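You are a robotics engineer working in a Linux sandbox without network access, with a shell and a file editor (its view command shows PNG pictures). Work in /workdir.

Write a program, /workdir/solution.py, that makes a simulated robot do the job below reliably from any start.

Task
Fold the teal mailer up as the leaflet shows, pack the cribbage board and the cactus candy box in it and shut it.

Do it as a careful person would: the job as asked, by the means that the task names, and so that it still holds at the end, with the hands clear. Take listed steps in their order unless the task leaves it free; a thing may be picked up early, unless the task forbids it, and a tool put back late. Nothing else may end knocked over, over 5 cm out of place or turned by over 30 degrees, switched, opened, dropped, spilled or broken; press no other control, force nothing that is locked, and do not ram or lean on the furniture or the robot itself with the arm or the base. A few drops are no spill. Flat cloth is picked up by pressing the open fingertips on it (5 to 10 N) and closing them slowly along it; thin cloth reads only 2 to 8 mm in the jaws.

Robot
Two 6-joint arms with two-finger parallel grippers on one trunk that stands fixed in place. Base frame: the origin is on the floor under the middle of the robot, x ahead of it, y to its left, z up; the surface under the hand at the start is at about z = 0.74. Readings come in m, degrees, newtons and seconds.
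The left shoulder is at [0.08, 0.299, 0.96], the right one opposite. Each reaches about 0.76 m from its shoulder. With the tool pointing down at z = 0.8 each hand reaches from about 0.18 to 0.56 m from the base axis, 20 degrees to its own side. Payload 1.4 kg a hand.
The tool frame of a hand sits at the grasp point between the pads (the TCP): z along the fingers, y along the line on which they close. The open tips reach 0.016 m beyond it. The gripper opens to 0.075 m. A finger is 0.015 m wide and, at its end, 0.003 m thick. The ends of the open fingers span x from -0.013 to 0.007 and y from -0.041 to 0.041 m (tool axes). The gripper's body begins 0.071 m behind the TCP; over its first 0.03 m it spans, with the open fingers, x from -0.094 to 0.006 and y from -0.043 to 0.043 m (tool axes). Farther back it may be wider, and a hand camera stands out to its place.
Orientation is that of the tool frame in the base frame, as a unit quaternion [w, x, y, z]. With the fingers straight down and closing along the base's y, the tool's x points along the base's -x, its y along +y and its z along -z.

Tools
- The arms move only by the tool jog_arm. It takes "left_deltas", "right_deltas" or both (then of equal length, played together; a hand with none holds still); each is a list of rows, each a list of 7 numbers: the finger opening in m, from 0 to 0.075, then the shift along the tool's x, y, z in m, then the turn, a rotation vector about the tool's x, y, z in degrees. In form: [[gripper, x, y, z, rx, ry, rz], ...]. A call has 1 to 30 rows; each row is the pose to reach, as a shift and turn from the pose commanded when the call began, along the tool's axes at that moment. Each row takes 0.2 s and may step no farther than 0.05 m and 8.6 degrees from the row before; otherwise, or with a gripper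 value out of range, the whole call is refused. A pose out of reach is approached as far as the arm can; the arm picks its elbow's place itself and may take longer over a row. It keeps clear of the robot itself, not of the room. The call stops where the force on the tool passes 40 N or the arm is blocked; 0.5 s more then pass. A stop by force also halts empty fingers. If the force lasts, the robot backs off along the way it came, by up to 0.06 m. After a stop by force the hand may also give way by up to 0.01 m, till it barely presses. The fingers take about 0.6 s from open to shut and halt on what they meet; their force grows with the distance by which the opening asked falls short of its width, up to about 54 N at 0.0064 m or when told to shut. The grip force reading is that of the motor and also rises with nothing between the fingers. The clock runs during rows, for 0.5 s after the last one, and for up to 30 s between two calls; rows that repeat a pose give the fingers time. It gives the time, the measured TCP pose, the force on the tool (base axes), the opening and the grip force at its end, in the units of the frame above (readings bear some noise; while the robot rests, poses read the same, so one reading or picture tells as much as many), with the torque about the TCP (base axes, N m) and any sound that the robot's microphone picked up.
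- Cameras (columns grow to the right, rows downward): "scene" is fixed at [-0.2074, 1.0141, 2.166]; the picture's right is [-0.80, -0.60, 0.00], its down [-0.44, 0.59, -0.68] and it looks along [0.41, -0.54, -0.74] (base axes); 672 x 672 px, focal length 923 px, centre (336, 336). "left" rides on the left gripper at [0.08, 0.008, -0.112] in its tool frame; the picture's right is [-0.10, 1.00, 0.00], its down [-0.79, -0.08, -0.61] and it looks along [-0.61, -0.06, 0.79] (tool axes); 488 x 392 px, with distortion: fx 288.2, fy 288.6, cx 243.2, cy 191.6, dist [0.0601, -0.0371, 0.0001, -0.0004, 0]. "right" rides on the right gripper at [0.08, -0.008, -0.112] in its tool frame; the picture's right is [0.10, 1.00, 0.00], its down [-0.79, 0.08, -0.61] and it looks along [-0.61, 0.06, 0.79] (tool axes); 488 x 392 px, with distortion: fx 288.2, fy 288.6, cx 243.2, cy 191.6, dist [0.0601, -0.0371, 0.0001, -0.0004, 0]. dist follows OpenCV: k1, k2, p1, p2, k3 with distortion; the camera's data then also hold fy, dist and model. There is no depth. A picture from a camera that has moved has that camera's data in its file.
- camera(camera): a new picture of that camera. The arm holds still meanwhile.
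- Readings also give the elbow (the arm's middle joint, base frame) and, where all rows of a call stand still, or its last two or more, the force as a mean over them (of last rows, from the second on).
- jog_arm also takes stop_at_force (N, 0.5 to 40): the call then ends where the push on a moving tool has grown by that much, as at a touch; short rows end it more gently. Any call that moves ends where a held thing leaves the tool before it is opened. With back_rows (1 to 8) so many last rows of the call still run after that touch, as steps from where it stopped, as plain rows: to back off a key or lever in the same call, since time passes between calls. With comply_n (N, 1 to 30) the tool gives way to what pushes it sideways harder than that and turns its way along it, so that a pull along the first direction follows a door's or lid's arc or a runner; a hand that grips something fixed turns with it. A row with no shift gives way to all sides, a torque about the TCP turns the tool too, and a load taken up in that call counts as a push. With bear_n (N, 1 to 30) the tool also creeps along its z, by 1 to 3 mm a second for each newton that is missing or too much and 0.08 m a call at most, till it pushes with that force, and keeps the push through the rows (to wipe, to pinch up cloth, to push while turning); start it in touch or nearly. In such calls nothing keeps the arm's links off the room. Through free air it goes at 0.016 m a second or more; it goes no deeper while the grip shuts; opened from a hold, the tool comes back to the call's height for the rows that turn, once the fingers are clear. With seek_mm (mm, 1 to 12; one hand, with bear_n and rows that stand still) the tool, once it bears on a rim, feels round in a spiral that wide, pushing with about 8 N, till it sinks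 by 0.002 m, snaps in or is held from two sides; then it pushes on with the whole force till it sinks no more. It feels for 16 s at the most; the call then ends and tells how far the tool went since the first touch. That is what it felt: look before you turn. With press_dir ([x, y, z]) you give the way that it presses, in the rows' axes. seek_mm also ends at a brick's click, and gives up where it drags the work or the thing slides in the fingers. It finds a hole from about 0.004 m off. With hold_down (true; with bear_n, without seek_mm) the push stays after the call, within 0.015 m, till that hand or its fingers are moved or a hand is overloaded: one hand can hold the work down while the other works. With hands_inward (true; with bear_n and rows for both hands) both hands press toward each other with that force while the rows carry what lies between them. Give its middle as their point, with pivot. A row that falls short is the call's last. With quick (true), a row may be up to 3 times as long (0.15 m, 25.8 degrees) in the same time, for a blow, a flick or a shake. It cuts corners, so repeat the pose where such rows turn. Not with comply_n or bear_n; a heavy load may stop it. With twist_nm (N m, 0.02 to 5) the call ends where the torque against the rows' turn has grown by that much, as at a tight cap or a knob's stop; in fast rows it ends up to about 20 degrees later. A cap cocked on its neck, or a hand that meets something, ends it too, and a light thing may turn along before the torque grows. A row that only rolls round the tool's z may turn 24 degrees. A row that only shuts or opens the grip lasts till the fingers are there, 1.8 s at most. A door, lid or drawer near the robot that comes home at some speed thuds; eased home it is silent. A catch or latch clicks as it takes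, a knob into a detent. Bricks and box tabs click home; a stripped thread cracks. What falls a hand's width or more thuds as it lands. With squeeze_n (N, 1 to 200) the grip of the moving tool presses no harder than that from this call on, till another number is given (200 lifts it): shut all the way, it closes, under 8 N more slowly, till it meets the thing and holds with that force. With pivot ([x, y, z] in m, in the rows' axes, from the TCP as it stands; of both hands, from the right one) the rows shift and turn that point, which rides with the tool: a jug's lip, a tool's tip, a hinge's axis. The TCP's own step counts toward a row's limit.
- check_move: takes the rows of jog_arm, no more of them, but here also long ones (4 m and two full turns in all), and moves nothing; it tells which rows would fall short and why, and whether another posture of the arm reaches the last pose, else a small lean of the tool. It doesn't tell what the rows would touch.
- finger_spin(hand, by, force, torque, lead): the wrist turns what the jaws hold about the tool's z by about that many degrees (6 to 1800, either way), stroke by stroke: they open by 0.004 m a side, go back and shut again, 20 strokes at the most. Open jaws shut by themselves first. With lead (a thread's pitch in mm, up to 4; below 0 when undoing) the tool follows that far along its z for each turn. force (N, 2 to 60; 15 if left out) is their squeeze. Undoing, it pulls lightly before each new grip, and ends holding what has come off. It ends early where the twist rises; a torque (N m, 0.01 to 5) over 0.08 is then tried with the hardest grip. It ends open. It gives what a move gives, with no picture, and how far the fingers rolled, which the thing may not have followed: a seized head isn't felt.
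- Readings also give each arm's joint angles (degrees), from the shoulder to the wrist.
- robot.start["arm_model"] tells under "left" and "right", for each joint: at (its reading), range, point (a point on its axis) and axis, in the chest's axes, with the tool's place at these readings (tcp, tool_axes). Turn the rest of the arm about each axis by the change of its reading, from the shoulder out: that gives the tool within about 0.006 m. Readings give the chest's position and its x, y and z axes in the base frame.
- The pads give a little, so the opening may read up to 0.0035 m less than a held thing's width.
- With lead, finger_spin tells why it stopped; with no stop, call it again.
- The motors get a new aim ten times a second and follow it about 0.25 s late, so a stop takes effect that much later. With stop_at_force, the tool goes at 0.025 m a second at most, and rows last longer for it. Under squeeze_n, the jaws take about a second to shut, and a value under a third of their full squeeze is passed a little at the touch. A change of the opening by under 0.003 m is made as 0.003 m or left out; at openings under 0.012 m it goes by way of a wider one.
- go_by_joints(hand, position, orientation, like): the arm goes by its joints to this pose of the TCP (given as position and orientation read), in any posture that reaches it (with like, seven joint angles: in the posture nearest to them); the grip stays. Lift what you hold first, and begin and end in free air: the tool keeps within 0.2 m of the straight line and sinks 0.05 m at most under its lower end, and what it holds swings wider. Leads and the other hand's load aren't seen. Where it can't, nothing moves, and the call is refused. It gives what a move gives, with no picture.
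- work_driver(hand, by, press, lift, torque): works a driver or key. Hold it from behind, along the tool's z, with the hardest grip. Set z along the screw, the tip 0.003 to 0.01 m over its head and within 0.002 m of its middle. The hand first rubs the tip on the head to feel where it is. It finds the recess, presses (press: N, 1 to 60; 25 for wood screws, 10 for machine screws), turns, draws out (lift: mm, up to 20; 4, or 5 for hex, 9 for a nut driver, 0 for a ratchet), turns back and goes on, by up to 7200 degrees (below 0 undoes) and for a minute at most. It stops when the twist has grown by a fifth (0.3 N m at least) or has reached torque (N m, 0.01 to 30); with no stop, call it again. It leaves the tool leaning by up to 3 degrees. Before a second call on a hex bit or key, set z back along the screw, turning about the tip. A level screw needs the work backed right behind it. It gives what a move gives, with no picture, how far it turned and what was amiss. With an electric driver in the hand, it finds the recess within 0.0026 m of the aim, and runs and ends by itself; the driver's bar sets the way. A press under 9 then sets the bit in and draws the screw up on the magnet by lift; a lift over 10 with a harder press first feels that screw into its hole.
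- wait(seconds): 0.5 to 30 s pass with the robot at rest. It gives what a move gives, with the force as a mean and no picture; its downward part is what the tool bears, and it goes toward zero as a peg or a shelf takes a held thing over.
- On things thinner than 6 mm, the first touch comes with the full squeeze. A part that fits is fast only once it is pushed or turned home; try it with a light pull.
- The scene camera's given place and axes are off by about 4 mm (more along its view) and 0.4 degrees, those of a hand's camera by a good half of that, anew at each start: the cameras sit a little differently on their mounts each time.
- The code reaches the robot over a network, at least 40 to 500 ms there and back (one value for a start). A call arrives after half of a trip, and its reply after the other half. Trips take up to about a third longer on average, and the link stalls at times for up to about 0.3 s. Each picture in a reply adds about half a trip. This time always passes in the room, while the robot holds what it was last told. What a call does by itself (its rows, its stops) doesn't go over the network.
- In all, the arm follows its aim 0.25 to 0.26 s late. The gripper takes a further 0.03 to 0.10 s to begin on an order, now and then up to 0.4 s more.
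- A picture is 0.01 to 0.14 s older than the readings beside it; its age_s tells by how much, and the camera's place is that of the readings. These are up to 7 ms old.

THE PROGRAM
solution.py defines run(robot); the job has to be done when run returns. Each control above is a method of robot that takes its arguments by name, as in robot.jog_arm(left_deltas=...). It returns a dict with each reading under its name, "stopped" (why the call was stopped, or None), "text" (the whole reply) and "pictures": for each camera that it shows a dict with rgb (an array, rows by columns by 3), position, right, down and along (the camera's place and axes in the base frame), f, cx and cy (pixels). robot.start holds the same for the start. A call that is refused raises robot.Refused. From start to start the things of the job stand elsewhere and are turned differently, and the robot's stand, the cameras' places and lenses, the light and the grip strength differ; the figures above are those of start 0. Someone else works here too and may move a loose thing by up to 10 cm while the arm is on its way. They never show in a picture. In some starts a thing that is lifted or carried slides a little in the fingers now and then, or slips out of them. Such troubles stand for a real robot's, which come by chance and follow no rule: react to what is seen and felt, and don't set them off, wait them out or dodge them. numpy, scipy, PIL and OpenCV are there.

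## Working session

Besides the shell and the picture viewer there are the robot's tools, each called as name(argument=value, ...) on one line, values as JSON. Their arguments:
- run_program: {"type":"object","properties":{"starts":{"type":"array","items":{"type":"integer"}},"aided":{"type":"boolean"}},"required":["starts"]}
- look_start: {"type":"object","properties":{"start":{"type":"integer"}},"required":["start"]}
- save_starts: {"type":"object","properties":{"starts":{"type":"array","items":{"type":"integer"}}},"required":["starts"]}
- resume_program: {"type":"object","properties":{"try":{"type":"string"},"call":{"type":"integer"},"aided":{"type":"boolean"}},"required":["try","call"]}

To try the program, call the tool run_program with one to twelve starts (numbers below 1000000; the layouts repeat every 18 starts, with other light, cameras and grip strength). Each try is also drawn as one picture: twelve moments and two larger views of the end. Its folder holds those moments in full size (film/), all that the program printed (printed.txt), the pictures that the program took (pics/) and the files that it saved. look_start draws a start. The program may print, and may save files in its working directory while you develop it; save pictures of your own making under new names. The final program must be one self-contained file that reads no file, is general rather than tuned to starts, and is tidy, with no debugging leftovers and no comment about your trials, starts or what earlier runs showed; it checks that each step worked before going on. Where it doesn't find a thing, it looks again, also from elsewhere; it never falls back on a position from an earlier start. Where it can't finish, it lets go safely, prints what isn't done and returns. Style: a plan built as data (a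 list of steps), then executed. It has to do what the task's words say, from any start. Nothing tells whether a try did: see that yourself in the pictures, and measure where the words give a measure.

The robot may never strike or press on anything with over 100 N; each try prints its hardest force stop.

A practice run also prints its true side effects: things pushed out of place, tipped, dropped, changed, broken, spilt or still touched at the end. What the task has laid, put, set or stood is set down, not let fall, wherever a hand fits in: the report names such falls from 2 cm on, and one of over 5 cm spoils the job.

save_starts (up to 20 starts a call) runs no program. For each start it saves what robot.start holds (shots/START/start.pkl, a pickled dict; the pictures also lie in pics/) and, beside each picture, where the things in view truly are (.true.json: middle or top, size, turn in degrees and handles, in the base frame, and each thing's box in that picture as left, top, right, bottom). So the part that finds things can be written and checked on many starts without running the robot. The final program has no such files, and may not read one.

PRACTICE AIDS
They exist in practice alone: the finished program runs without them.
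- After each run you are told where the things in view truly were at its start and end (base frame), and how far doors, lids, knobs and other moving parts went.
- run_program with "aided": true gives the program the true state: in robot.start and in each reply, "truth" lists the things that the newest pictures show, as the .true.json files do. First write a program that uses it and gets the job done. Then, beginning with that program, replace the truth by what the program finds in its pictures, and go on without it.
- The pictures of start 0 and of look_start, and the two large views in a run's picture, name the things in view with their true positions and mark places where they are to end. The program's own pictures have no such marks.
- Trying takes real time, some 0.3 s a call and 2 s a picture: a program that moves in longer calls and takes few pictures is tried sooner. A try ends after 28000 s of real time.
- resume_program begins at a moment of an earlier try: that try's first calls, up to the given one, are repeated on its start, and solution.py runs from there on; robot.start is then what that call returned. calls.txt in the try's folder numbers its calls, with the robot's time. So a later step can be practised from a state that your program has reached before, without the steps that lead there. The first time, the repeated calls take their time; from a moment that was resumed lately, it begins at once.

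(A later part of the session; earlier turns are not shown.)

```bash
cd /workdir && sed -n 1,460p src/p4.py
```

```text
# ------------------------------------------------------------------------------------------------- finding the things

NO_FORCE = np.zeros(3)
ASIDE = 335


def rest(hand):
    hand.travel(rest_pose(hand), base=ROOM)


def outlooks(hand):
    """Poses from which a hand's camera sees its half of the table."""
    return [put((x, -310 * hand.side, TABLE + 190), aim(-camera * hand.side, lean))
            for x, camera, lean in ((330, 110, 0), (430, 180, -20), (290, 180, 0), (330, 250, 0), (330, 65, 0))]


def look_around(job, search, hands):
    """Takes pictures from more and more places until `search` finds in them what it seeks."""
    views = []
    for stops in zip(*map(outlooks, hands)):
        for hand, pose in zip(hands, stops):
            hand.travel(pose, base=ROOM)
        views += [job.view(hand) for hand in (*hands, None)]
        if search(views):
            return True
    return False


def survey(job):
    """Finds the mailer, the table's edges, the leaflet's stand and the items."""
    first = [job.view(hand) for hand in (None, job.left, job.right)]
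    job.find_mailer(first, anywhere=True)

    def search(views):
        if len(views) < 6 or not (job.take_in(*views) or job.find_mailer(views, anywhere=True)):
            return False
        views = first + views
        cameras = [job.estimate.camera(view) for view in views]
        job.room.measure(views, cameras)
        for view, camera in zip(views, cameras):
            view.table = job.room.table_in(view, camera)
        return all([job.find_item(item, views) for item in job.items.values()])

    if look_around(job, search, (job.left, job.right)):
        job.done.add('survey')


def seek(job, item):
    """Finds an item that is no longer where it was."""
    hands = job.hands[item.side], job.hands[-item.side]
    if not job.find_item(item, [job.view(hand) for hand in (*hands, None)]):
        if not look_around(job, lambda views: job.find_item(item, views), hands):
            raise Trouble(f'the {item.name} is not to be seen')


# ---------------------------------------------------------------------------------------------------- moving the items

UPRIGHT = (0, 0), (-8, 0), (8, 0)
SLANTED = *UPRIGHT, (0, -8), (0, 8), (0, -14), (0, 14), (-16, 0), (16, 0), (-24, 0), (24, 0), (33, 0), (42, 0)


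def best_grasp(job, item, leans):
    """The strain and the pose, in the item's frame, of the best way to take it across its width."""
    hand, results = job.hands[item.side], []
    for heading in (0, 180):
        for along, across in leans:
            point = max(along - 20, 0), 0, 3 + abs(along) / 8 + abs(across) / 2
            pose = lying(0, 0, heading, 0) @ put(point, aim(0, along, across))
            stages = [[(hand, drawn_back(pose, back), NO_FORCE)] for back in (0, 40, 85)]
            results.append((job.strain(item.pose, stages) + (along / 60) ** 2 + (across / 25) ** 2, pose))
    return min(results, key=lambda result: result[0])


def approach(job, item, choose):
    """Brings a hand near the pose that `choose` gives in the item's frame and makes sure that the item is there."""
    for _ in range(4):
        hand, pose, before = job.hands[item.side], choose(), item.pose
        hand.travel(drawn_back(pose, 85), 75, before)
        if not job.find_item(item, [job.view(hand)], item.floor):
            seek(job, item)
        elif (apart(before, item.pose) < (25, 15)).all():
            return hand, pose
    raise Trouble(f'the {item.name} is not where it seemed to be')


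def check_held(hand, item):
    if abs(hand.opening - item.size[1]) > 5:
        hand.load = None
        hand.go(gap=item.size[1] + 9)
        hand.go(drawn_back(hand.goal(), 70))
        seek(hand.job, item)
        raise Trouble(f'the {item.name} is not in the hand')


def pick_up(job, item, choose):
    """Takes an item; returns the hand and its pose in the item's frame."""
    hand, grasp = approach(job, item, choose)
    hand.go([drawn_back(grasp, 45), drawn_back(grasp, 25)], base=item.pose)
    hand.go(grasp, base=item.pose, speed=10, learn=False)
    hand.go(gap=item.size[1] - 10, hold=4)
    check_held(hand, item)
    hand.load = item, grasp
    hand.go(shift(35 * Z) @ grasp, base=item.pose, speed=15)
    check_held(hand, item)
    return hand, grasp


def set_down(hand, pose):
    """Lowers the item in the hand to that pose in the room and lets go."""
    item, grasp = hand.load
    hand.go(shift(12 * Z) @ pose @ grasp, base=ROOM, speed=20)
    check_held(hand, item)
    hand.go(shift(-2 * Z) @ pose @ grasp, base=ROOM, speed=5, learn=False)
    hand.go(gap=item.size[1] + 9, hold=3)
    item.place, item.floor, hand.load = place_of(pose), pose[2, 3], None
    hand.go(drawn_back(pose @ grasp, 85), base=ROOM)


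def pull_in(job, item):
    """Draws an item that lies too far off to be grasped nearer, with a fingertip on its top."""
    def choose():
        hand = job.hands[item.side]
        inward = unit(apply(inv(item.pose), hand.arm.points[0]) * (1, 1, 0))
        spot = np.r_[np.clip(inward[:2] * (150, 8), (-35, -8), (35, 8)), item.size[2]]
        camera = np.degrees(np.arctan2(inward[1], inward[0]))
        aims = [aim(camera + way, *lean * inward[:2]) for lean in (30, 38, 45, 52, 57) for way in (-90, 90)]
        return min((touch(spot, each, -Z) for each in aims),
                   key=lambda pose: job.strain(item.pose, [[(hand, pose, -6 * Z)]]) + .3 * pose[2, 2])

    hand, pose = approach(job, item, choose)
    pose = item.pose @ pose
    way = unit((np.array([380, -430 * hand.side, 0]) - pose[:3, 3]) * (1, 1, 0))
    hand.contact = np.zeros(3)
    hand.go(shift(15 * Z) @ pose, 0, base=ROOM, hold=3)
    hand.go(pose, force=-6 * Z, base=ROOM, speed=5)
    hand.go([pose, shift(150 * way) @ pose], force=3 * way - 6 * Z, base=ROOM, speed=12)
    hand.go(force=-3 * Z, base=ROOM, hold=0)
    hand.go(shift(60 * Z) @ hand.at(), force=NO_FORCE, base=ROOM)
    item.place[:2] += 150 * way[:2]
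    seek(job, item)


def parking_place(job, item, hand, grasp):
    """A free place beside the room that the mailer needs, where a hand can set an item down with that grasp."""
    room, rim = job.room, block(*np.outer(item.size[:2] + (0, 40), (-.5, 0, .5)), [0])
    blank = apply(job.box, np.insert(OUTLINE[::2, 1:3], 2, 0, 1))
    others = [other for other in job.items.values() if other is not item]

    def crowding(place):
        points = apply(lying(*place), rim)
        margins = [points[:, 0].min() - room.front, room.left - points[:, 1].max(), points[:, 1].min() - room.right,
                   abs(points[:, 1]).min() - ASIDE + 20, room.stand_distance(points).min() - 60,
                   cdist(points, blank).min(), *(other.distance(points).min() for other in others)]
        return shortfall(np.array(margins) / 25) + norm((place - (340, -410 * hand.side, 0)) / (400, 400, 200)) ** 2

    def cost(option):
        place, pose = option
        stages = [[(hand, drawn_back(grasp, back), NO_FORCE)] for back in (0, 85)]
        return crowding(place) + job.strain(pose, stages) + apart(pose, item.pose)[1] / 1000

    places = sorted(block(range(300, 490, 30), -hand.side * np.arange(370, 520, 20), (0, -30, 30)), key=crowding)
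    return min(((place, lying(*place + heading * Z)) for place in places[:30] for heading in (0, 180)), key=cost)[1]


def is_aside(job, item):
    if item.packed or item.place is None:
        return item.packed
    return abs(apply(item.pose, item.shape[0])[:, 1]).min() > ASIDE and best_grasp(job, item, UPRIGHT)[0] < .3


def put_aside(job, item):
    if best_grasp(job, item, SLANTED)[0] > 1.5:
        return pull_in(job, item)
    hand, grasp = pick_up(job, item, lambda: best_grasp(job, item, SLANTED)[1])
    target = parking_place(job, item, hand, grasp)
    hand.travel(shift(35 * Z) @ grasp, base=target)
    set_down(hand, target)
    if not job.find_item(item, [job.view(hand)]):
        seek(job, item)


def pack(job, item):
    """Lays an item in the middle of the mailer, on what is in it already."""
    release(job)
    if best_grasp(job, item, UPRIGHT)[0] > 1:
        return put_aside(job, item)
    floor = CARD + sum(other.size[2] for other in job.items.values() if other.packed)
    hand, grasp = pick_up(job, item, lambda: best_grasp(job, item, UPRIGHT)[1])
    tilt = frame(turn(X, 9), (0, 3, floor + item.size[1] / 2 * np.sin(rad(9))))
    inside = min((tilt @ lying(0, 0, heading, 0) for heading in (0, 180)),
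                 key=lambda pose: -hand.side * (pose @ grasp)[0, 0])
    hand.go(shift(100 * Z) @ grasp, base=item.pose)
    hand.travel(shift((hand.side * 150, -35, 105 - floor)) @ inside @ grasp)
    check_held(hand, item)
    hand.look()
    hand.go(shift((0, -13, 90 - floor)) @ inside @ grasp)
    set_down(hand, job.box @ inside)
    job.estimate.move_box(4, 2)
    view = job.view(hand)
    job.take_in(view)
    hand.go(shift((hand.side * 150, -35, 20)) @ hand.goal())
    rest(hand)
    if not job.find_item(item, [view], TABLE + floor):
        seek(job, item)


# ------------------------------------------------------------------------------------------------- sliding the blank

def blank_way(job, goal):
    """Places through which the blank can slide to `goal` without meeting the stand or the items."""
    start, rim = place_of(job.box), np.insert(OUTLINE[::3, 1:3], 2, 0, 1)
    goal = np.r_[goal[:2], start[2] + wrap(goal[2] - start[2])]

    def way(via):
        return np.concatenate([np.linspace(a, b, 2 + int((abs(b - a) / (15, 15, 5)).max()))[1:]
                               for a, b in ((start, via), (via, goal))])

    def cost(places):
        points = np.array([apply(lying(*place), rim) for place in places])
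        gaps = [job.room.stand_distance(points) - 10, *(item.distance(points) for item in job.items.values())]
        astray = places[:, 0] - np.clip(places[:, 0], min(start[0], goal[0]) - 20, max(start[0], 460))
        crowding = sum(shortfall(gap.min(1) / np.clip(gap[-1].min(), 5, 20)) for gap in gaps)
        return len(places) + 20 * crowding + astray @ astray / 200

    detours = job.random.normal(0, (50, 50, abs(goal[2] - start[2]) / 2), (80, 3)) * np.linspace(0, 1.5, 80)[:, None]
    return np.r_[[start], min(map(way, (start + goal) / 2 + detours), key=cost)]


def sliding_spots(job, way):
    """The spots of the blank on which the two hands can press for most of the way, and that part of the way."""
    grid = block(range(-195, 200, 26), range(-39, 260, 26), [CARD])
    spots = grid[np.min([outside(panel, grid) for name, panel in PANELS.items() if 'front' not in name], 0) < -12]
    tracks = np.array([apply(lying(*place), spots) for place in way])
    free = (tracks[..., 0] > max(job.room.front + 25, 250)) & (job.room.stand_distance(tracks) > 110)
    reaches = [norm((tracks - hand.arm.points[0])[..., :2], axis=2) for hand in (job.left, job.right)]
    left, right = (free & (reach > 220) & (reach < 540) for reach in reaches)
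    fits = left[:, :, None] & right[:, None] & (tracks[:, :, None, 1] - tracks[:, None, :, 1] > 190)
    counts = np.cumprod(fits, 0).sum(0)
    balance = np.minimum(cdist(spots, spots), 280) - norm(spots[:, None] + spots - 80 * Y, axis=2) / 2
    stretch = np.add.outer(*(np.maximum(reach[0] - 420, 0) for reach in reaches))
    pair = np.unravel_index((counts + (balance - stretch) / 300).argmax(), counts.shape)
    if counts[pair] < 2:
        raise Trouble('the blank is out of reach')
    return dict(zip((job.left, job.right), spots[list(pair)])), way[:counts[pair]]


def slide_blank(job):
    """Slides the blank with two fingertips toward the place where its front wall is lifted."""
    spots, way = sliding_spots(job, blank_way(job, pinch_place(job)))

    def at(hand, place, height=0):
        point = apply(lying(*place), spots[hand] + height * Z)
        inward = (hand.arm.points[0] - point)[:2]
        return put(point, aim(180 + 10 * hand.side, *unit(inward) * np.clip((norm(inward) - 420) / 4, 0, 30)))

    def pushes(hand):
        steps = np.diff([at(hand, place)[:3, 3] for place in way], axis=0)
        return np.r_[steps[:1], steps] / np.maximum(norm(np.r_[steps[:1], steps], axis=1), 3)[:, None] * 3.6 - 6 * Z

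    for hand in spots:
        if hand.gap:
            rest(hand)
    for hand in spots:
        hand.contact = np.zeros(3)
        hand.travel(at(hand, way[0], 50), 0, ROOM)
    for hand in spots:
        hand.look(needed=True)
    way = way + np.outer(np.linspace(1, 0, len(way)), (place_of(job.box) - way[0] + 180) % 360 - 180)
    job.send(*(hand.plan(at(hand, way[0], 5), base=ROOM) for hand in spots))
    job.send(*(hand.plan(at(hand, way[0]), force=-6 * Z, base=ROOM, speed=5) for hand in spots))
    spots = {hand: np.r_[hand.point()[:2], CARD] for hand in spots}
    job.send(*(hand.plan([at(hand, place) for place in way], force=pushes(hand), base=ROOM, rows=2) for hand in spots))
    job.send(*(hand.plan(hand.at(), force=-6 * Z, base=ROOM, hold=0) for hand in spots))
    was, now = (np.array(points)[:, :2] @ (1, 1j) for points in
                (list(spots.values()), [hand.at()[:3, 3] for hand in spots]))
    spin = unit(np.diff(now) / np.diff(was))[0]
    middle = now.mean() - spin * was.mean()
    job.estimate.move_box(10, 4, (middle.real, middle.imag, np.angle(spin, deg=True)))
    job.send(*(hand.plan(shift(70 * Z) @ hand.at(), force=NO_FORCE, base=ROOM) for hand in spots))
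    for hand in spots:
        hand.look(needed=True)


# ------------------------------------------------------------------------------------------------- holding the mailer

class Grip(namedtuple('Grip', 'crease x height lean camera')):
    """A way to hold the mailer, by a wall or its ear, with the fingers on its faces."""

    def at(self, angle):
        """The hand's pose when the wall stands at that angle."""
        way = 1 if self.crease == 'back' else -1
        hinge = frame(turn(X, way * (angle - 90)), (0, way * HALF_WIDTH, CARD / 2))
        return hinge @ put((self.x, 0, self.height), aim(self.camera, self.lean))


def wall_grip(side, x, height, lean):
    return Grip('front', side * x, height, side * lean, 90 - 90 * side)


def ear_grip(side):
    return Grip('back', side * 109, 37, side * 30, 90 + 90 * side)


def take_hold(hand, grip):
    job = hand.job

    def angle():
        return np.clip(job.angles[grip.crease] + 6 * (grip.crease == 'back'), 58, 90)

    hand.contact = np.zeros(3)
    hand.travel(drawn_back(grip.at(angle()), 65), 30)
    hand.look(needed=True)
    hand.go(drawn_back(grip.at(angle()), 50))
    hand.go(grip.at(angle()), speed=18)
    hand.go(gap=0, hold=3)
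    hand.grip, hand.bend = grip, angle()
    hand.contact = apply(inv(grip.at(90)), (np.clip(grip.x, -40, 40), grip.at(90)[1, 3], 0))
    if not 1 < hand.opening < 4.5:
        raise Trouble(f'the {hand.name} hand has missed the {grip.crease} wall')


def bent(hand, angle):
    """The pose in which a hand has the wall that it holds at that angle."""
    return hand.grip.at(angle) @ inv(hand.grip.at(hand.bend)) @ hand.goal()


def carry(hand, place):
    """Slides the mailer to a place by the wall in the hand, which ends upright."""
    job, start = hand.job, hand.job.box
    end = lying(*place, start[2, 3])
    hand.go(force=-1.5 * Z, hold=0)
    hand.go([blend(start, end, t) @ bent(hand, (1 - t) * hand.bend + t * 90) for t in (.25, .5, .75, 1)],
            base=ROOM, speed=14, rate=4)
    hand.bend = 90
    job.estimate.move_box(6, 3, place)
    if hand.grip.crease not in job.estimate.fixed:
        job.estimate.expect(hand.grip.crease, 90, 4)
    hand.look()


def let_go(hand):
    job, crease = hand.job, hand.grip.crease
    if hand.force.any():
        hand.go(force=NO_FORCE, hold=0)
    hand.go(gap=30, hold=2)
    hand.grip = None
    hand.go(drawn_back(hand.goal(), 70))
    job.estimate.move_box(3, 1.5)
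    if crease not in job.estimate.fixed:
        job.estimate.expect(crease, 80, 8)


def release(job, stages=(), usual=(350, 20, -90)):
    """Leaves the mailer standing free at a place that suits those stages."""
    for hand in job.hands.values():
        if hand.grip:
            carry(hand, job.best_place(usual, [[(hand, hand.goal(), NO_FORCE)], *stages], [(0, -HALF_WIDTH)]))
            let_go(hand)
            hand.look()
            rest(hand)


def station(holder, grip, usual, keys, supports=()):
    """Has one hand hold the mailer down at a place that suits the other hand's key poses and forces."""
    job, held = holder.job, (holder, grip.at(90), -5 * Z)
    if holder.grip != grip:
        release(job, [[held], [(holder, drawn_back(grip.at(80), 65), NO_FORCE)]])
        take_hold(holder, grip)
    stages = [[held, (holder.other, *key)] for key in keys]
    carry(holder, job.best_place(usual, stages, [(0, -HALF_WIDTH), *supports]))
    holder.go(force=-5 * Z, hold=0)


def tilted(pose, degrees):
    """A pose that rides with the mailer when that is tipped about the left or right edge of its base."""
    edge, tip = np.sign(degrees) * HALF_LENGTH * X, turn(Y, degrees)
    return frame(tip, edge - tip @ edge) @ pose


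def pushing(angles, name, x, y, orientation, force):
    """The pose and the force with which the shut fingertips push on a spot of a panel's outer face."""
    normal = panel_frame(angles, name)[:3, 2]
    return touch(on_panel(angles, name, x, y), orientation, normal), force * normal


def lifting(angles, name, edge, inward, reach, orientation, force):
    """The same for fingers that lie under a panel's edge, their tips `reach` beyond it."""
    axes, along = panel_frame(angles, name)[:3, :3], orientation[:, 2]
    point = on_panel(angles, name, *edge) + reach * (along if along @ axes[:, 2] < 0 else axes @ inward)
    return touch(point, orientation, axes[:, 2]), force * axes[:, 2]


def follow(hand, keys, gap=None, **options):
    """Moves a hand through key poses, each with its force."""
    hand.go([pose for pose, _ in keys], gap, [force for _, force in keys], **options)


def outcomes(crease, expected, doubt, others):
    return [{crease: (expected, doubt)}, *({crease: (angle, 10)} for angle in others)]


# ----------------------------------------------------------------------------------------------- front and back wall

PINCH_X = -25


def heel(gap):
    """The outer face of the finger that stands on the base."""
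    return (gap / 2 + 3) * Y


def on_heel(y, roll, gap, height=CARD, lean=0):
    return put((PINCH_X, y, height), aim(180, lean, roll), heel(gap))


def pinch_place(job):
    stages = [[(job.left, on_heel(-40, roll, 60), -19 * Z)] for roll in (-22, 0, 40)]
    return job.best_place((378, 60, -66), stages, [(PINCH_X, -RIM - 8)])


def is_in_place(job):
    angle = job.angles['front']
    return angle > 45 or (apart(job.box, lying(*pinch_place(job))) < ((18, 6) if angle < 5 else (45, 12))).all()


def roll_up(hand, y, rolls, gaps, lean):
    """Rolls the hand about the finger on the base while the jaws close, so that the other finger lifts the wall."""
    hand.contact = heel(gaps[0])
    for part in np.linspace(0, 1, 7)[1:].reshape(3, 2):
        widths = np.interp(part, (0, 1), gaps)
        hand.go([on_heel(y - 4 * t, np.interp(t, (0, 1), rolls), width + 2, lean=lean * t)
                 for t, width in zip(part, widths)], widths, torque=-400 * X, rate=2.5)
    y = hand.point(heel(gaps[1] + 2))[1]
    hand.go(on_heel(y, rolls[1] - 22, gaps[1] + 2), force=-8 * Z, torque=NO_FORCE, hold=0)
    hand.go(on_heel(y + 2, rolls[1] - 22, 75), 75, hold=2)
    hand.go(on_heel(y + 4, 0, 75, CARD + 8), force=NO_FORCE)


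def stand_on_base(hand, behind, force):
    y = behind + 3 - HALF_WIDTH
    hand.contact = heel(75)
    hand.go(on_heel(y, -1, 75, CARD + 4), 75)
    hand.go(on_heel(y, -1, 75), force=-force * Z, speed=5, hold=0)
    return y


def over_front_wall(job):
    """Brings the left hand over the front wall, unless it is there."""
    hand, above = job.left, on_heel(-37, -1, 75, 30)
    if (apart(hand.goal(), above) > (35, 10)).any():
        if job.right.point()[0] < 200:
            rest(job.right)
        hand.travel(shift(30 * Z) @ above, 75)
        hand.look(needed=True)
        hand.go(above)
        hand.look(needed=True)
    return hand
```

```bash
cd /workdir && sed -n 460,903p src/p4.py; cat src/p5.py
```

```text
def pinch_flat_wall(hand):
    """One finger pushes against the flat wall's edge, while the other stands on the base."""
    def at_edge(y, z):
        return put((PINCH_X, y - RIM, z), aim(180, 0, -4), hand.contact)

    hand.contact = -37.5 * Y
    hand.go(at_edge(-6, 5), 75)
    hand.look()
    hand.go(at_edge(-6, -1), force=-2 * Z, speed=5, hold=0)
    hand.go(at_edge(9, -1), force=(0, 2, -2), speed=5)
    y, hand.contact = hand.point(heel(75))[1], 28 * Y
    hand.go(on_heel(y, -2.3, 75), force=-19 * Z, hold=0)
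    hand.go(force=(0, 5, -19), hold=0)
    hand.go(on_heel(y, -2.3, 75), 69, hold=2)
    roll_up(hand, y - 2, (-2.3, 28), (69, 61), 0)
    hand.job.estimate.move_box(0, 0, place_of(hand.job.box @ shift(6 * Y)))


def pinch_front_wall(job):
    """Lifts the front wall by its edge; each stroke leaves it standing a little higher."""
    hand = over_front_wall(job)
    angle = job.angles['front']
    if angle < 5:
        pinch_flat_wall(hand)
    else:
        y, gap = stand_on_base(hand, 11, 18), WALL * np.cos(rad(angle)) + 6
        hand.go(force=(0, 3, -18), hold=0)
        hand.go(on_heel(y - 1, -1, gap + 2), gap, hold=3)
        roll_up(hand, y - 2, (0, 40), (gap, gap - 11), -8)
    job.estimate.move_box(4, 2)
    job.inspect((hand, job.right), {'front': (angle + 11, 9)})


def raise_front_wall(job):
    """Shuts the jaws on the slanting front wall, which turns it upright."""
    hand = over_front_wall(job)
    y, gap = stand_on_base(hand, 5, 15), WALL * np.cos(rad(job.angles['front'])) + 5
    hand.go(on_heel(y, -1, gap), gap, hold=2)
    for part in np.linspace(0, 1, 7)[1:].reshape(3, 2):
        hand.go([on_heel(4.5 - HALF_WIDTH, 2 + 8 * t, gap * (1 - t) + 3) for t in part], gap * (1 - part),
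                speed=3, hold=2)
    crease, hand.contact = np.array([PINCH_X, -HALF_WIDTH, CARD / 2]), np.zeros(3)
    hand.go(put(crease, aim(180, 0, 21), 3 * Z), force=-10 * Z, torque=-400 * X, rate=2.5)
    hand.go(put(crease, aim(180), 3 * Z), force=-5 * Z, torque=NO_FORCE, rate=2.5)
    hand.go(gap=30, hold=3)
    hand.go(put(crease + 80 * Z, aim(180)), force=NO_FORCE)
    job.estimate.move_box(8, 3, place_of(job.box @ shift(5 * Y)))
    job.inspect((hand, job.right), *outcomes('front', 58, 8, [35]))


def overbend(hand, grip, usual, top, stages, supports=(), **options):
    """Bends a wall far beyond upright and waits, so that it springs back no farther than nearly upright."""
    job = hand.job
    release(job)
    take_hold(hand, grip)
    stages = [*stages, *([(hand, grip.at(angle), NO_FORCE)] for angle in (90, top))]
    carry(hand, job.best_place(usual, stages, [(0, -HALF_WIDTH), *supports]))
    poses = [bent(hand, angle) for angle in (85, *np.linspace(90, top, 5)[1:])]
    hand.go(poses[1:], rate=4, **options)
    job.wait(12)
    hand.go(poses[-2::-1], force=NO_FORCE, torque=NO_FORCE, rate=4)
    let_go(hand)
    job.estimate.move_box(5, 3)
    job.inspect((hand, hand.other), *outcomes(grip.crease, 81, 6, [60]))


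def back_wall_keys():
    """The left fingertip's way from under the tuck flap, down the lid, to the back wall's outer face."""
    keys = []
    for k, (back, lid, y, force) in enumerate([(25, 12, 0, .5), (42, 18, 0, .5), (58, 16, 195, 1), (70, 10, 150, 1),
                                               (80, 5, 103, 2.5), (102, 0, 103, 2.5)], 1):
        angles, t = {'back': back, 'lid': lid}, min(1, k / 4)
        orientation = aim(290 - 28 * t, 6 * t - 57, 34 * t - 18)
        pose, push = (pushing(angles, 'lid' if y > RIM else 'back', -60, y, orientation, force) if y else
                      lifting(angles, 'flap', (-72.6, 224), X, 26, orientation, force))
        keys.append((shift(3 * Z) @ pose, push))
    return keys


def beside_flap(x, z, y=228):
    return touch((x, y, z), aim(290, -57, -18), -Z)


def back_wall_stages(job):
    keys = [(beside_flap(-110, 4), NO_FORCE), (beside_flap(-48, 4), NO_FORCE), *back_wall_keys()[1::2]]
    return [[(job.right, wall_grip(1, 30, 5, 0).at(90), -22 * Z), (job.left, *key)] for key in keys]


def set_front_wall(job):
    overbend(job.left, wall_grip(-1, 30, 19.5, 14), (375, 60, -68), 143, back_wall_stages(job), [(30, -HALF_WIDTH)],
             force=-2 * Z, torque=-150 * X)


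def raise_back_wall(job):
    """One hand tips the blank, then presses its base down, while the other gets under the lid and sweeps it up."""
    left, right, keys = job.left, job.right, back_wall_keys()
    left.contact = np.zeros(3)
    left.travel(beside_flap(-190, 70, 215), 0)
    take_hold(right, wall_grip(1, 30, 22, 0))
    carry(right, job.best_place((375, 60, -68), back_wall_stages(job), [(30, -HALF_WIDTH)]))
    left.look()
    held = right.goal()
    if job.angles['back'] < 15:
        job.send(right.plan(tilted(held, 11), rate=3), left.plan(beside_flap(-110, 30)))
        left.go([beside_flap(-95, 4), beside_flap(-48, 4)], speed=15)
        right.go(tilted(held, 1), rate=3)
    else:
        left.go([beside_flap(-110, 4), beside_flap(-48, 4)], speed=15)
    right.contact, right.grip = -18 * Y, None
    right.go(put((30, -33, 14), aim(0, 0, -2), right.contact), 30, hold=2)
    right.go(put((30, -33, CARD), aim(0, 0, -2), right.contact), speed=6, hold=0, learn=False)
    right.go(force=-22 * Z, hold=0)
    follow(left, keys, speed=15)
    job.wait(4)
    away = [frame(keys[-1][0][:3, :3], point) for point in ((-62, 76, 52), (-150, 135, 80))]
    left.go(away, force=NO_FORCE, speed=20)
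    right.go([put(right.point() + step, aim(0, 0, -2)) for step in ((0, -4, 10), (0, -10, 85))], 40, NO_FORCE)
    job.estimate.move_box(6, 3)
    job.estimate.expect('front', 82, 6)
    job.estimate.expect('lid', 0, 2)
    job.inspect((right, left, None), *outcomes('back', 52, 8, [0, 25]))
    rest(right)


def set_back_wall(job):
    overbend(job.left, ear_grip(-1), (380, 20, -90), 143, [])


# --------------------------------------------------------------------------------------------------- ears and wings

def between(angle, angles, values):
    return [np.interp(angle, angles, column) for column in np.transpose(values)]


def fold_in(hand, name, key, top, seconds):
    """Pushes an ear or a wing far beyond its place and waits there. `key` gives pose and force for each angle."""
    job, hand.contact = hand.job, np.zeros(3)
    start = min(job.angles[name], 60) - 20
    hand.travel(drawn_back(key(start)[0], 70), 0)
    hand.look(needed=True)
    hand.go([drawn_back(key(start)[0], 45), key(start)[0]], speed=20)
    job.estimate.expect(name, 60, 40)
    for part in np.array_split(np.linspace(start + 20, top, 10), 3):
        follow(hand, [key(angle) for angle in part], speed=10)
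    job.wait(seconds)
    hand.go([key(angle)[0] for angle in (125, 100, 75)] + [drawn_back(key(70)[0], 70)], force=NO_FORCE, speed=15)
    job.inspect((hand, hand.other, None), *outcomes(name, 88, 7, [60, 30, 0]))
    rest(hand)


def holding(side):
    """The grip on the front wall with which the other hand keeps the mailer while that side is worked on."""
    return wall_grip(-1, 55, 32, 33) if side > 0 else wall_grip(1, 40, 40, 35)


def fold_ear(job, side, wall):
    hand, way = job.hands[side], 1 if wall == 'back' else -1
    name = f'{hand.name} {wall} ear'
    aims = {'front': ((340, -10, -28), (320, -26, -10), (312, -36, -2)),
            'back': ((250, -54, 3), (280, -52, -7), (339, -26, -24))}[wall]
    usual = {'right back ear': (350, -40, -98), 'right front ear': (360, -30, -78),
             'left back ear': (380, 50, -92), 'left front ear': (380, 50, -100)}[name]

    def key(angle):
        force = np.interp(angle, (0, 25, 50, 85), (0, 3, 3, 1.5))
        return pushing({**job.angles, name: angle}, name, side * 122, way * (HALF_WIDTH + 22),
                       hand.aim(*between(angle, (-10, 65, 148), aims)), force)

    station(hand.other, holding(side), usual, [key(angle) for angle in (-20, 65, 110, 148)])
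    fold_in(hand, name, key, 148, 6)


def fold_wing(job, side):
    hand = job.hands[side]
    name, aims = f'{hand.name} wing', ((226, -35, -7), (264, -39, -15), (268, -42, -36))

    def key(angle):
        lid = np.interp(angle, (-5, 20, 45, 75, 110, 142), (0, 13, 21, 19, 6, -2))
        return pushing({'back': 90, 'lid': lid, name: angle}, name, side * 119, RIM + 58,
                       hand.aim(*between(angle, (-20, 60, 150), aims)), np.interp(angle, (0, 40, 140), (0, 2.5, 3)))

    usual = (335, -85, -64) if side > 0 else (325, 79, -114)
    station(hand.other, wall_grip(-side, 40, 40, 35), usual, [key(angle) for angle in (-20, 60, 110, 150)])
    fold_in(hand, name, key, 150, 8)


# ------------------------------------------------------------------------------------------------------- the side walls

def side_angles(hand, outer, top, inner):
    return {f'{hand.name} outer': outer, f'{hand.name} top': top, f'{hand.name} inner': inner}


def expect_side(hand, *beliefs):
    for crease, belief in side_angles(hand, *beliefs).items():
        hand.job.estimate.expect(crease, *belief)


def look_at_side(hand, *beliefs):
    expect_side(hand, *beliefs)
    hand.job.estimate.move_box(5, 3)
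    hand.look()


def under_side(hand, x, z):
    return touch((hand.side * x, -8, z), hand.aim(270, -52, 0), -Z)


def lifting_side(hand, outer, bow):
    t = np.clip((outer - 30) / 60, 0, 1)
    return lifting(side_angles(hand, outer, bow, bow), f'{hand.name} inner', (hand.side * 219.5, -8), -hand.side * X,
                   25, hand.aim(270, 17 * t - 52, -28 * t), .8)


def rolling_side(hand, angle, lean):
    """The pose and the force of the inner finger on the inner wall, when that is bent by an angle in all."""
    angles, wall = side_angles(hand, 90, angle / 2, angle / 2), f'{hand.name} inner'
    pose = put(on_panel(angles, wall, hand.side * 195, -3, -1.5), hand.aim(270, -lean, -32), hand.side * 26.5 * Y)
    return pose, 1.5 * panel_frame(angles, wall)[:3, 2]


def astride(hand, x, z, lean, gap):
    """The pose with the outer fingertip at x and z, and the other one toward the middle of the mailer."""
    return put((hand.side * x, -3, z), hand.aim(270, -lean, -32), -hand.side * gap / 2 * Y)


def raise_flat_side(hand):
    """The other hand tips the mailer, so that a fingertip gets under the side flap and sweeps it up and over."""
    job, holder = hand.job, hand.other
    hand.travel(under_side(hand, 250, 60), 0)
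    hand.look(needed=True)
    held = holder.goal()
    job.send(holder.plan(tilted(held, -7 * hand.side), force=NO_FORCE, rate=3), hand.plan(under_side(hand, 238, 20)))
    hand.go([under_side(hand, 235, 4), under_side(hand, 197, 4)], speed=15)
    holder.go(held, force=-5 * Z, rate=3)
    expect_side(hand, *[(45, 30)] * 3)
    follow(hand, [lifting_side(hand, outer, min(outer / 5, 11)) for outer in range(15, 91, 15)], speed=15)
    look_at_side(hand, (90, 5), (10, 8), (10, 8))
    hand.contact = hand.side * 26.5 * Y
    hand.go(rolling_side(hand, 30, 35)[0], [50], speed=4, hold=2)
    follow(hand, [rolling_side(hand, *key) for key in ((50, 35), (70, 33), (90, 25))], speed=10)


def raise_bent_side(hand):
    """The outer finger pushes a side flap that has sprung back upright again."""
    start = astride(hand, 102 + 36 / np.tan(rad(hand.job.angles[f'{hand.name} outer'])), 36, 35, 65)
    hand.travel(drawn_back(start, 70), 65)
    hand.look(needed=True)
    expect_side(hand, *[(60, 30)] * 3)
    hand.go([drawn_back(start, 50), start, astride(hand, 90.5, 40, 35, 65)], speed=10)


def roll_side(job, side):
    """Rolls a side flap over the ears between the fingers and works its tab into the slot.

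    Till one side is locked, the other hand has to keep the back wall upright, or its ear would be in the way.
    """
    hand, holder = job.hands[side], job.hands[-side]
    keys = [(under_side(hand, 238, 4), NO_FORCE), lifting_side(hand, 45, 9), lifting_side(hand, 90, 11),
            rolling_side(hand, 70, 33), (astride(hand, 84.5, 12, 0, 0), NO_FORCE)]
    grip, usual = (ear_grip(-1), (375, 50, -90)) if side > 0 else (holding(side), (380, 30, -95))
    station(holder, grip, usual, keys, [(side * 197, -8), (side * HALF_LENGTH, -20)])
    hand.contact = np.zeros(3)
    (raise_flat_side if job.angles[f'{hand.name} outer'] < 30 else raise_bent_side)(hand)
    hand.contact = side * 26.5 * Y
    look_at_side(hand, (90, 5), (60, 20), (35, 20))
    for z, lean in ((40, 15), (28, 6), (20, 0)):
        hand.go(astride(hand, 90.5, z, lean, 50), [50], -1.5 * Z, speed=10)
    hand.contact, job.sounds = np.zeros(3), ''
    hand.go([astride(hand, 90.5, 20, 0, gap) for gap in (42, 34)], (42, 34), NO_FORCE, speed=3, hold=3)
    look_at_side(hand, (90, 5), (85, 10), (68, 10))
    for gaps in ((26, 18), (13,)):
        hand.go([astride(hand, 90.5, 20, 0, gap) for gap in gaps], gaps, speed=3, hold=3)
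    hand.go(gap=9.5, hold=5)
    hand.go([astride(hand, 84.5, z, lean, 0) for z, lean in ((20, -4), (16, 4), (12, 0))], speed=3, rate=2)
    hand.go(gap=26, hold=2)
    hand.go(shift(75 * Z) @ hand.goal())
    inspect_side(hand)


def press_tab(job, side):
    """Presses on the top of a side wall whose tab is in its slot, until it clicks."""
    hand, job.sounds = job.hands[side], ''

    def over(z):
        return put((side * 82.5, 0, z), hand.aim(180, 0, -20))

    hand.contact = np.zeros(3)
    hand.travel(over(100), 0)
    hand.look(needed=True)
    hand.go(over(80))
    hand.go(over(68), speed=6, hold=0, learn=False)
    for force in (10, 16):
        if 'click' not in job.sounds:
            hand.go(force=-force * Z, hold=2)
    hand.go(over(100), force=NO_FORCE)
    inspect_side(hand)


def inspect_side(hand):
    """Notes the click of a tab, and looks at how the side wall stands."""
    job, states = hand.job, [((90, 3), (75, 10), (105, 10)), ((52, 10), (50, 10), (62, 12)), ((20, 12), (3, 5), (3, 5))]
    if 'click' in job.sounds:
        ears = {f'{hand.name} {wall} ear': 90 for wall in ('front', 'back')}
        for crease, angle in {**side_angles(hand, 90, 85, 94), **ears, 'front': 89, 'back': 89}.items():
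            job.estimate.fix(crease, angle)
    else:
        expect_side(hand, *states[0])
        hand.go(drawn_back(hand.goal(), 40))
        job.inspect((hand, hand.other, None), *(side_angles(hand, *state) for state in states))
    rest(hand)


def is_locked(job, side):
    return f'{job.hands[side].name} top' in job.estimate.fixed


def is_rolled(job, side):
    outer, top, inner = (job.angles[crease] for crease in side_angles(job.hands[side], 0, 0, 0))
    return is_locked(job, side) or outer > 78 and top + inner > 160


# -------------------------------------------------------------------------------------------------------------- the lid

def lid_frame(lid):
    return panel_frame({'back': 90, 'lid': lid}, 'lid')


def flap_point(lid, flap, *point):
    return on_panel({'back': 90, 'lid': lid, 'flap': flap}, 'flap', *point)


def lid_aim(roll, lean):
    return turn(X, roll) @ aim(180, -lean)


def bearing(force, slant):
    """A force downward, slanted toward the back."""
    return -force * turn(X, slant) @ Z


def on_flap(lid, flap, roll):
    return put(flap_point(lid, flap, -30, 247, CARD / 2), lid_aim(roll, 12))


def fork(lid, flap, roll, gap, off=0):
    """The pose with the near fingertip on the tuck flap."""
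    return put(flap_point(lid, flap, -10, 249, -off), lid_aim(roll, 10), (0, -gap / 2, 1.2))


def lid_stages(job):
    poses = on_flap(0, 0, 18), on_flap(8, 70, 78), fork(0, 65, 6, 70, 30), fork(12, 134, -11, 28), fork(70, 134, 47, 28)
    return [[(job.left, pose, -3 * Z)] for pose in poses]


def crease_flap(job):
    """Takes the tuck flap by its faces and rolls it forward, bearing down so that the mailer stays."""
    hand = job.left
    release(job, lid_stages(job), (372, 50, -92))
    lid, flap = job.angles['lid'], job.angles['flap']
    hand.contact = np.zeros(3)
    hand.travel(drawn_back(on_flap(lid, flap, lid + flap + 18), 45), 45)
    hand.look(needed=True)
    hand.go(on_flap(lid, flap, lid + flap + 7))
    hand.go(gap=0, hold=3)
    if not 1 < hand.opening < 4.5:
        raise Trouble('the hand has missed the tuck flap')
    job.estimate.expect('flap', 40, 25)
    hand.go([on_flap(lid, flap, lid + flap) for lid, flap in ((5, 12), (7, 28), (8, 48), (8, 70))],
            force=bearing(3, 10), speed=12, rate=4)
    job.wait(8)
    hand.go([on_flap(4, 52, 56), on_flap(0, 36, 36)], force=NO_FORCE, speed=12, rate=4)

    def far_finger(lid, flap, roll, off=0):
        return put(flap_point(lid, flap, -25, 248, -off), lid_aim(roll, 12), (0, 22, 1.5))

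    hand.contact = 22 * Y
    hand.go(gap=26, hold=2)
    hand.go(far_finger(0, 36, 36, 4), [44], speed=6, hold=2)
    hand.go(far_finger(0, 36, 10, 1), rate=4)
    follow(hand, [(far_finger(*key[:3]), bearing(*key[3:])) for key in (
        (11, 42, 8, 3, 5), (18, 52, 10, 4.5, 20), (21, 65, 15, 5, 27), (22, 80, 22, 5.3, 26), (20, 95, 20, 5.5, 24),
        (18, 108, 16, 5.8, 24))], speed=6)
    job.wait(8)
    hand.go([far_finger(12, 80, 14), far_finger(5, 60, 12, 8), far_finger(5, 60, 12, 35)], force=NO_FORCE, speed=12)
    job.estimate.move_box(3, 1.5)
    job.estimate.expect('lid', 3, 4)
    job.inspect((hand, job.right, None), *outcomes('flap', 64, 8, [40, 15]))


def lid_under_finger(hand):
    """The lid's angle, and the distance from its hinge, where the far fingertip touches it."""
    _, y, z = hand.point(hand.opening / 2 * Y) - (0, HALF_WIDTH, WALL + CARD / 2)
    return np.degrees(np.arctan2(-y, z)) + 1.5, np.hypot(y, z)


def fold_flap_under(hand):
    """The near finger pushes the tuck flap down; then the jaws fold it against the lid."""
    job = hand.job
    hand.contact = -20 * Y
    hand.travel(shift(30 * Z) @ fork(job.angles['lid'], job.angles['flap'], 6, 70, 3), 70)
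    hand.look(needed=True)
    lid, flap = min(job.angles['lid'], 55), job.angles['flap']
    hand.go([fork(lid, flap, 6, 70, 10), fork(lid, flap, 6, 70, 3)], speed=8)
    job.estimate.expect('lid', 45, 40)
    job.estimate.expect('flap', 90, 30)
    lid = max(lid, 12)
    for keys in (((max(flap, 88), 18, 66, 3, 12), (max(flap, 106), 14, 60, 3.6, 20)),
                 ((110, 8, 47, 3.6, 20), (112, 4, 37, 3.5, 20)),
                 ((120, 0, 34, 3, 15), (127, 0, 31, 2.5, 8), (134, 0, 28, 2, 0))):
        follow(hand, [(fork(lid, flap, lid / 2 - 17 + roll, gap), bearing(*force)) for flap, roll, gap, *force in keys],
               [key[2] for key in keys], speed=4, rate=3, hold=3)


def shut_lid(job):
    """Folds the tuck flap under between the fingers, swings it in behind the front wall and presses the lid down."""
    hand = job.left
    release(job)
    fold_flap_under(hand)
    lid = lid_under_finger(hand)[0]
    held = inv(job.box @ lid_frame(lid)) @ hand.at()
    hand.contact = 14 * Y
    while lid < 85 and (short := 69 - lid_under_finger(hand)[0]) > 2:
        before, lid = lid, lid + min(short, 45)
        hand.go([lid_frame(angle) @ held for angle in np.linspace(before, lid, 4)[1:]], force=bearing(3, 18), speed=8)
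    spot = apply(hand.goal(), (0, 14, 1.5))
    hand.contact = 30 * Y
    hand.go([put(spot, lid_aim(roll, 10), (0, gap / 2, 1.5)) for roll, gap in ((32, 34), (16, 48), (2, 70))],
            [34, 48, 70], bearing(3, -5), speed=4, rate=3, hold=2)
    job.estimate.move_box(5, 2)
    job.estimate.expect('lid', 67, 7)
    job.estimate.expect('flap', 105, 7)
    hand.look()
    radius = max(lid_under_finger(hand)[1], 58)
    hand.go([put(apply(lid_frame(lid), (-10, RIM + radius, 0)), lid_aim(0, 10), (0, 35, 1.5)) for lid in (80, 89)],
            force=-4 * Z, speed=6)
    hand.go(force=-12 * Z, hold=3)
    job.wait(3)
    hand.go(shift(80 * Z) @ hand.goal(), force=NO_FORCE, speed=10)
    rest(hand)
    job.estimate.move_box(4, 2)
    job.inspect((hand, job.right, None), {'lid': (90, 3), 'flap': (88, 3)}, {'lid': (62, 10), 'flap': (105, 10)},
                *({'lid': (lid, 10), 'flap': (80, 15)} for lid in (10, 40)))


# ------------------------------------------------------------------------------------------------------------- the plan

Step = namedtuple('Step', 'name action test tries', defaults=[3])


def stands(crease, angle, slack=0):
    """The test that a crease has got to an angle and has since not sunk below it by more than `slack`."""
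    def test(job):
        if job.angles[crease] >= angle:
            job.done.add((crease, angle))
        return (crease, angle) in job.done and job.angles[crease] >= angle - slack

    return test


def item_step(words, name, action, test):
    return Step(words.format(name), lambda job: action(job, job.items[name]), lambda job: test(job, job.items[name]), 6)


def side_step(words, side, action, test):
    return Step(words, lambda job: action(job, side), lambda job: test(job, side), 4)


def side_steps(side, name):
    def ear(wall):
        folded = stands(f'{name} {wall} ear', 76, 8)
        return Step(f'fold the {name} {wall} ear in', lambda job: fold_ear(job, side, wall),
                    lambda job: is_rolled(job, side) or folded(job))

    return [ear('back'), ear('front'), side_step(f'roll the {name} side wall over', side, roll_side, is_rolled),
            side_step(f'press the {name} tab home', side, press_tab, is_locked)]


ITEMS = 'cribbage board', 'candy box'
PLAN = [
    Step('find the mailer and the items', survey, lambda job: 'survey' in job.done, 2),
    *(item_step('put the {} aside', name, put_aside, is_aside) for name in ITEMS),
    Step('slide the blank into place', slide_blank, is_in_place, 10),
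    Step('lift the front wall', pinch_front_wall, stands('front', 38), 12),
    Step('raise the front wall', raise_front_wall, stands('front', 52)),
    Step('make the front wall stay up', set_front_wall, stands('front', 72, 14)),
    Step('raise the back wall', raise_back_wall, stands('back', 38)),
    Step('make the back wall stay up', set_back_wall, stands('back', 70, 14)),
    *side_steps(1, 'right'),
    *side_steps(-1, 'left'),
    *(item_step('pack the {}', name, pack, lambda job, item: item.packed) for name in ITEMS),
    Step("fold the lid's left wing in", lambda job: fold_wing(job, -1), stands('left wing', 80)),
    Step("fold the lid's right wing in", lambda job: fold_wing(job, 1), stands('right wing', 80)),
    Step('bend the tuck flap', crease_flap, stands('flap', 45)),
    Step('shut the lid', shut_lid, stands('lid', 84)),
]


def clear_hands(job):
    """Sets down what the hands hold, lets go of the mailer and takes the hands away."""
    for hand in sorted(job.hands.values(), key=lambda hand: bool(hand.grip)):
        hand.go(hand.at(), force=NO_FORCE, torque=NO_FORCE, base=ROOM, learn=False)
        if hand.load:
            item, grasp = hand.load
            check_held(hand, item)
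            hand.travel(shift(35 * Z) @ grasp, base=item.pose)
            set_down(hand, item.pose)
        elif hand.grip:
            let_go(hand)
        elif hand.at()[2, 3] < TABLE + 150:
            hand.go(gap=max(hand.gap, min(hand.opening + 25, 75) * (hand.opening > 1)), hold=2)
            hand.go(drawn_back(hand.goal(), 70), speed=15)
    for hand in job.hands.values():
        rest(hand)


def recover(job):
    """Clears the hands and finds out how the mailer is now."""
    clear_hands(job)
    job.estimate.move_box(10, 5)
    unsure = [crease for crease in CREASES if job.estimate.doubt(crease) > 20]
    job.inspect((job.left, job.right, None), *({crease: (angle, 12) for crease in unsure} for angle in (0, 30, 60, 90)))


def work(job):
    """Always does the first step whose result is missing. Returns the steps that are left when one keeps failing."""
    tries = dict.fromkeys(PLAN, 0)
    while step := next((step for step in PLAN if not step.test(job)), None):
        if tries[step] == step.tries:
            break
        tries[step] += 1
        print(step.name)
        try:
            step.action(job)
        except Trouble as trouble:
            print(f'  {trouble}')
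            attempt(recover, job)
    return PLAN[PLAN.index(step):] if step else []


def attempt(action, job):
    for _ in range(3):
        try:
            return action(job)
        except Trouble as trouble:
            print(f'  {trouble}')


def run(robot):
    job = Job(robot)
    left = work(job)
    attempt(clear_hands, job)
    print('not done: ' + '; '.join(step.name for step in left) if left else 'the mailer is packed and shut')
```

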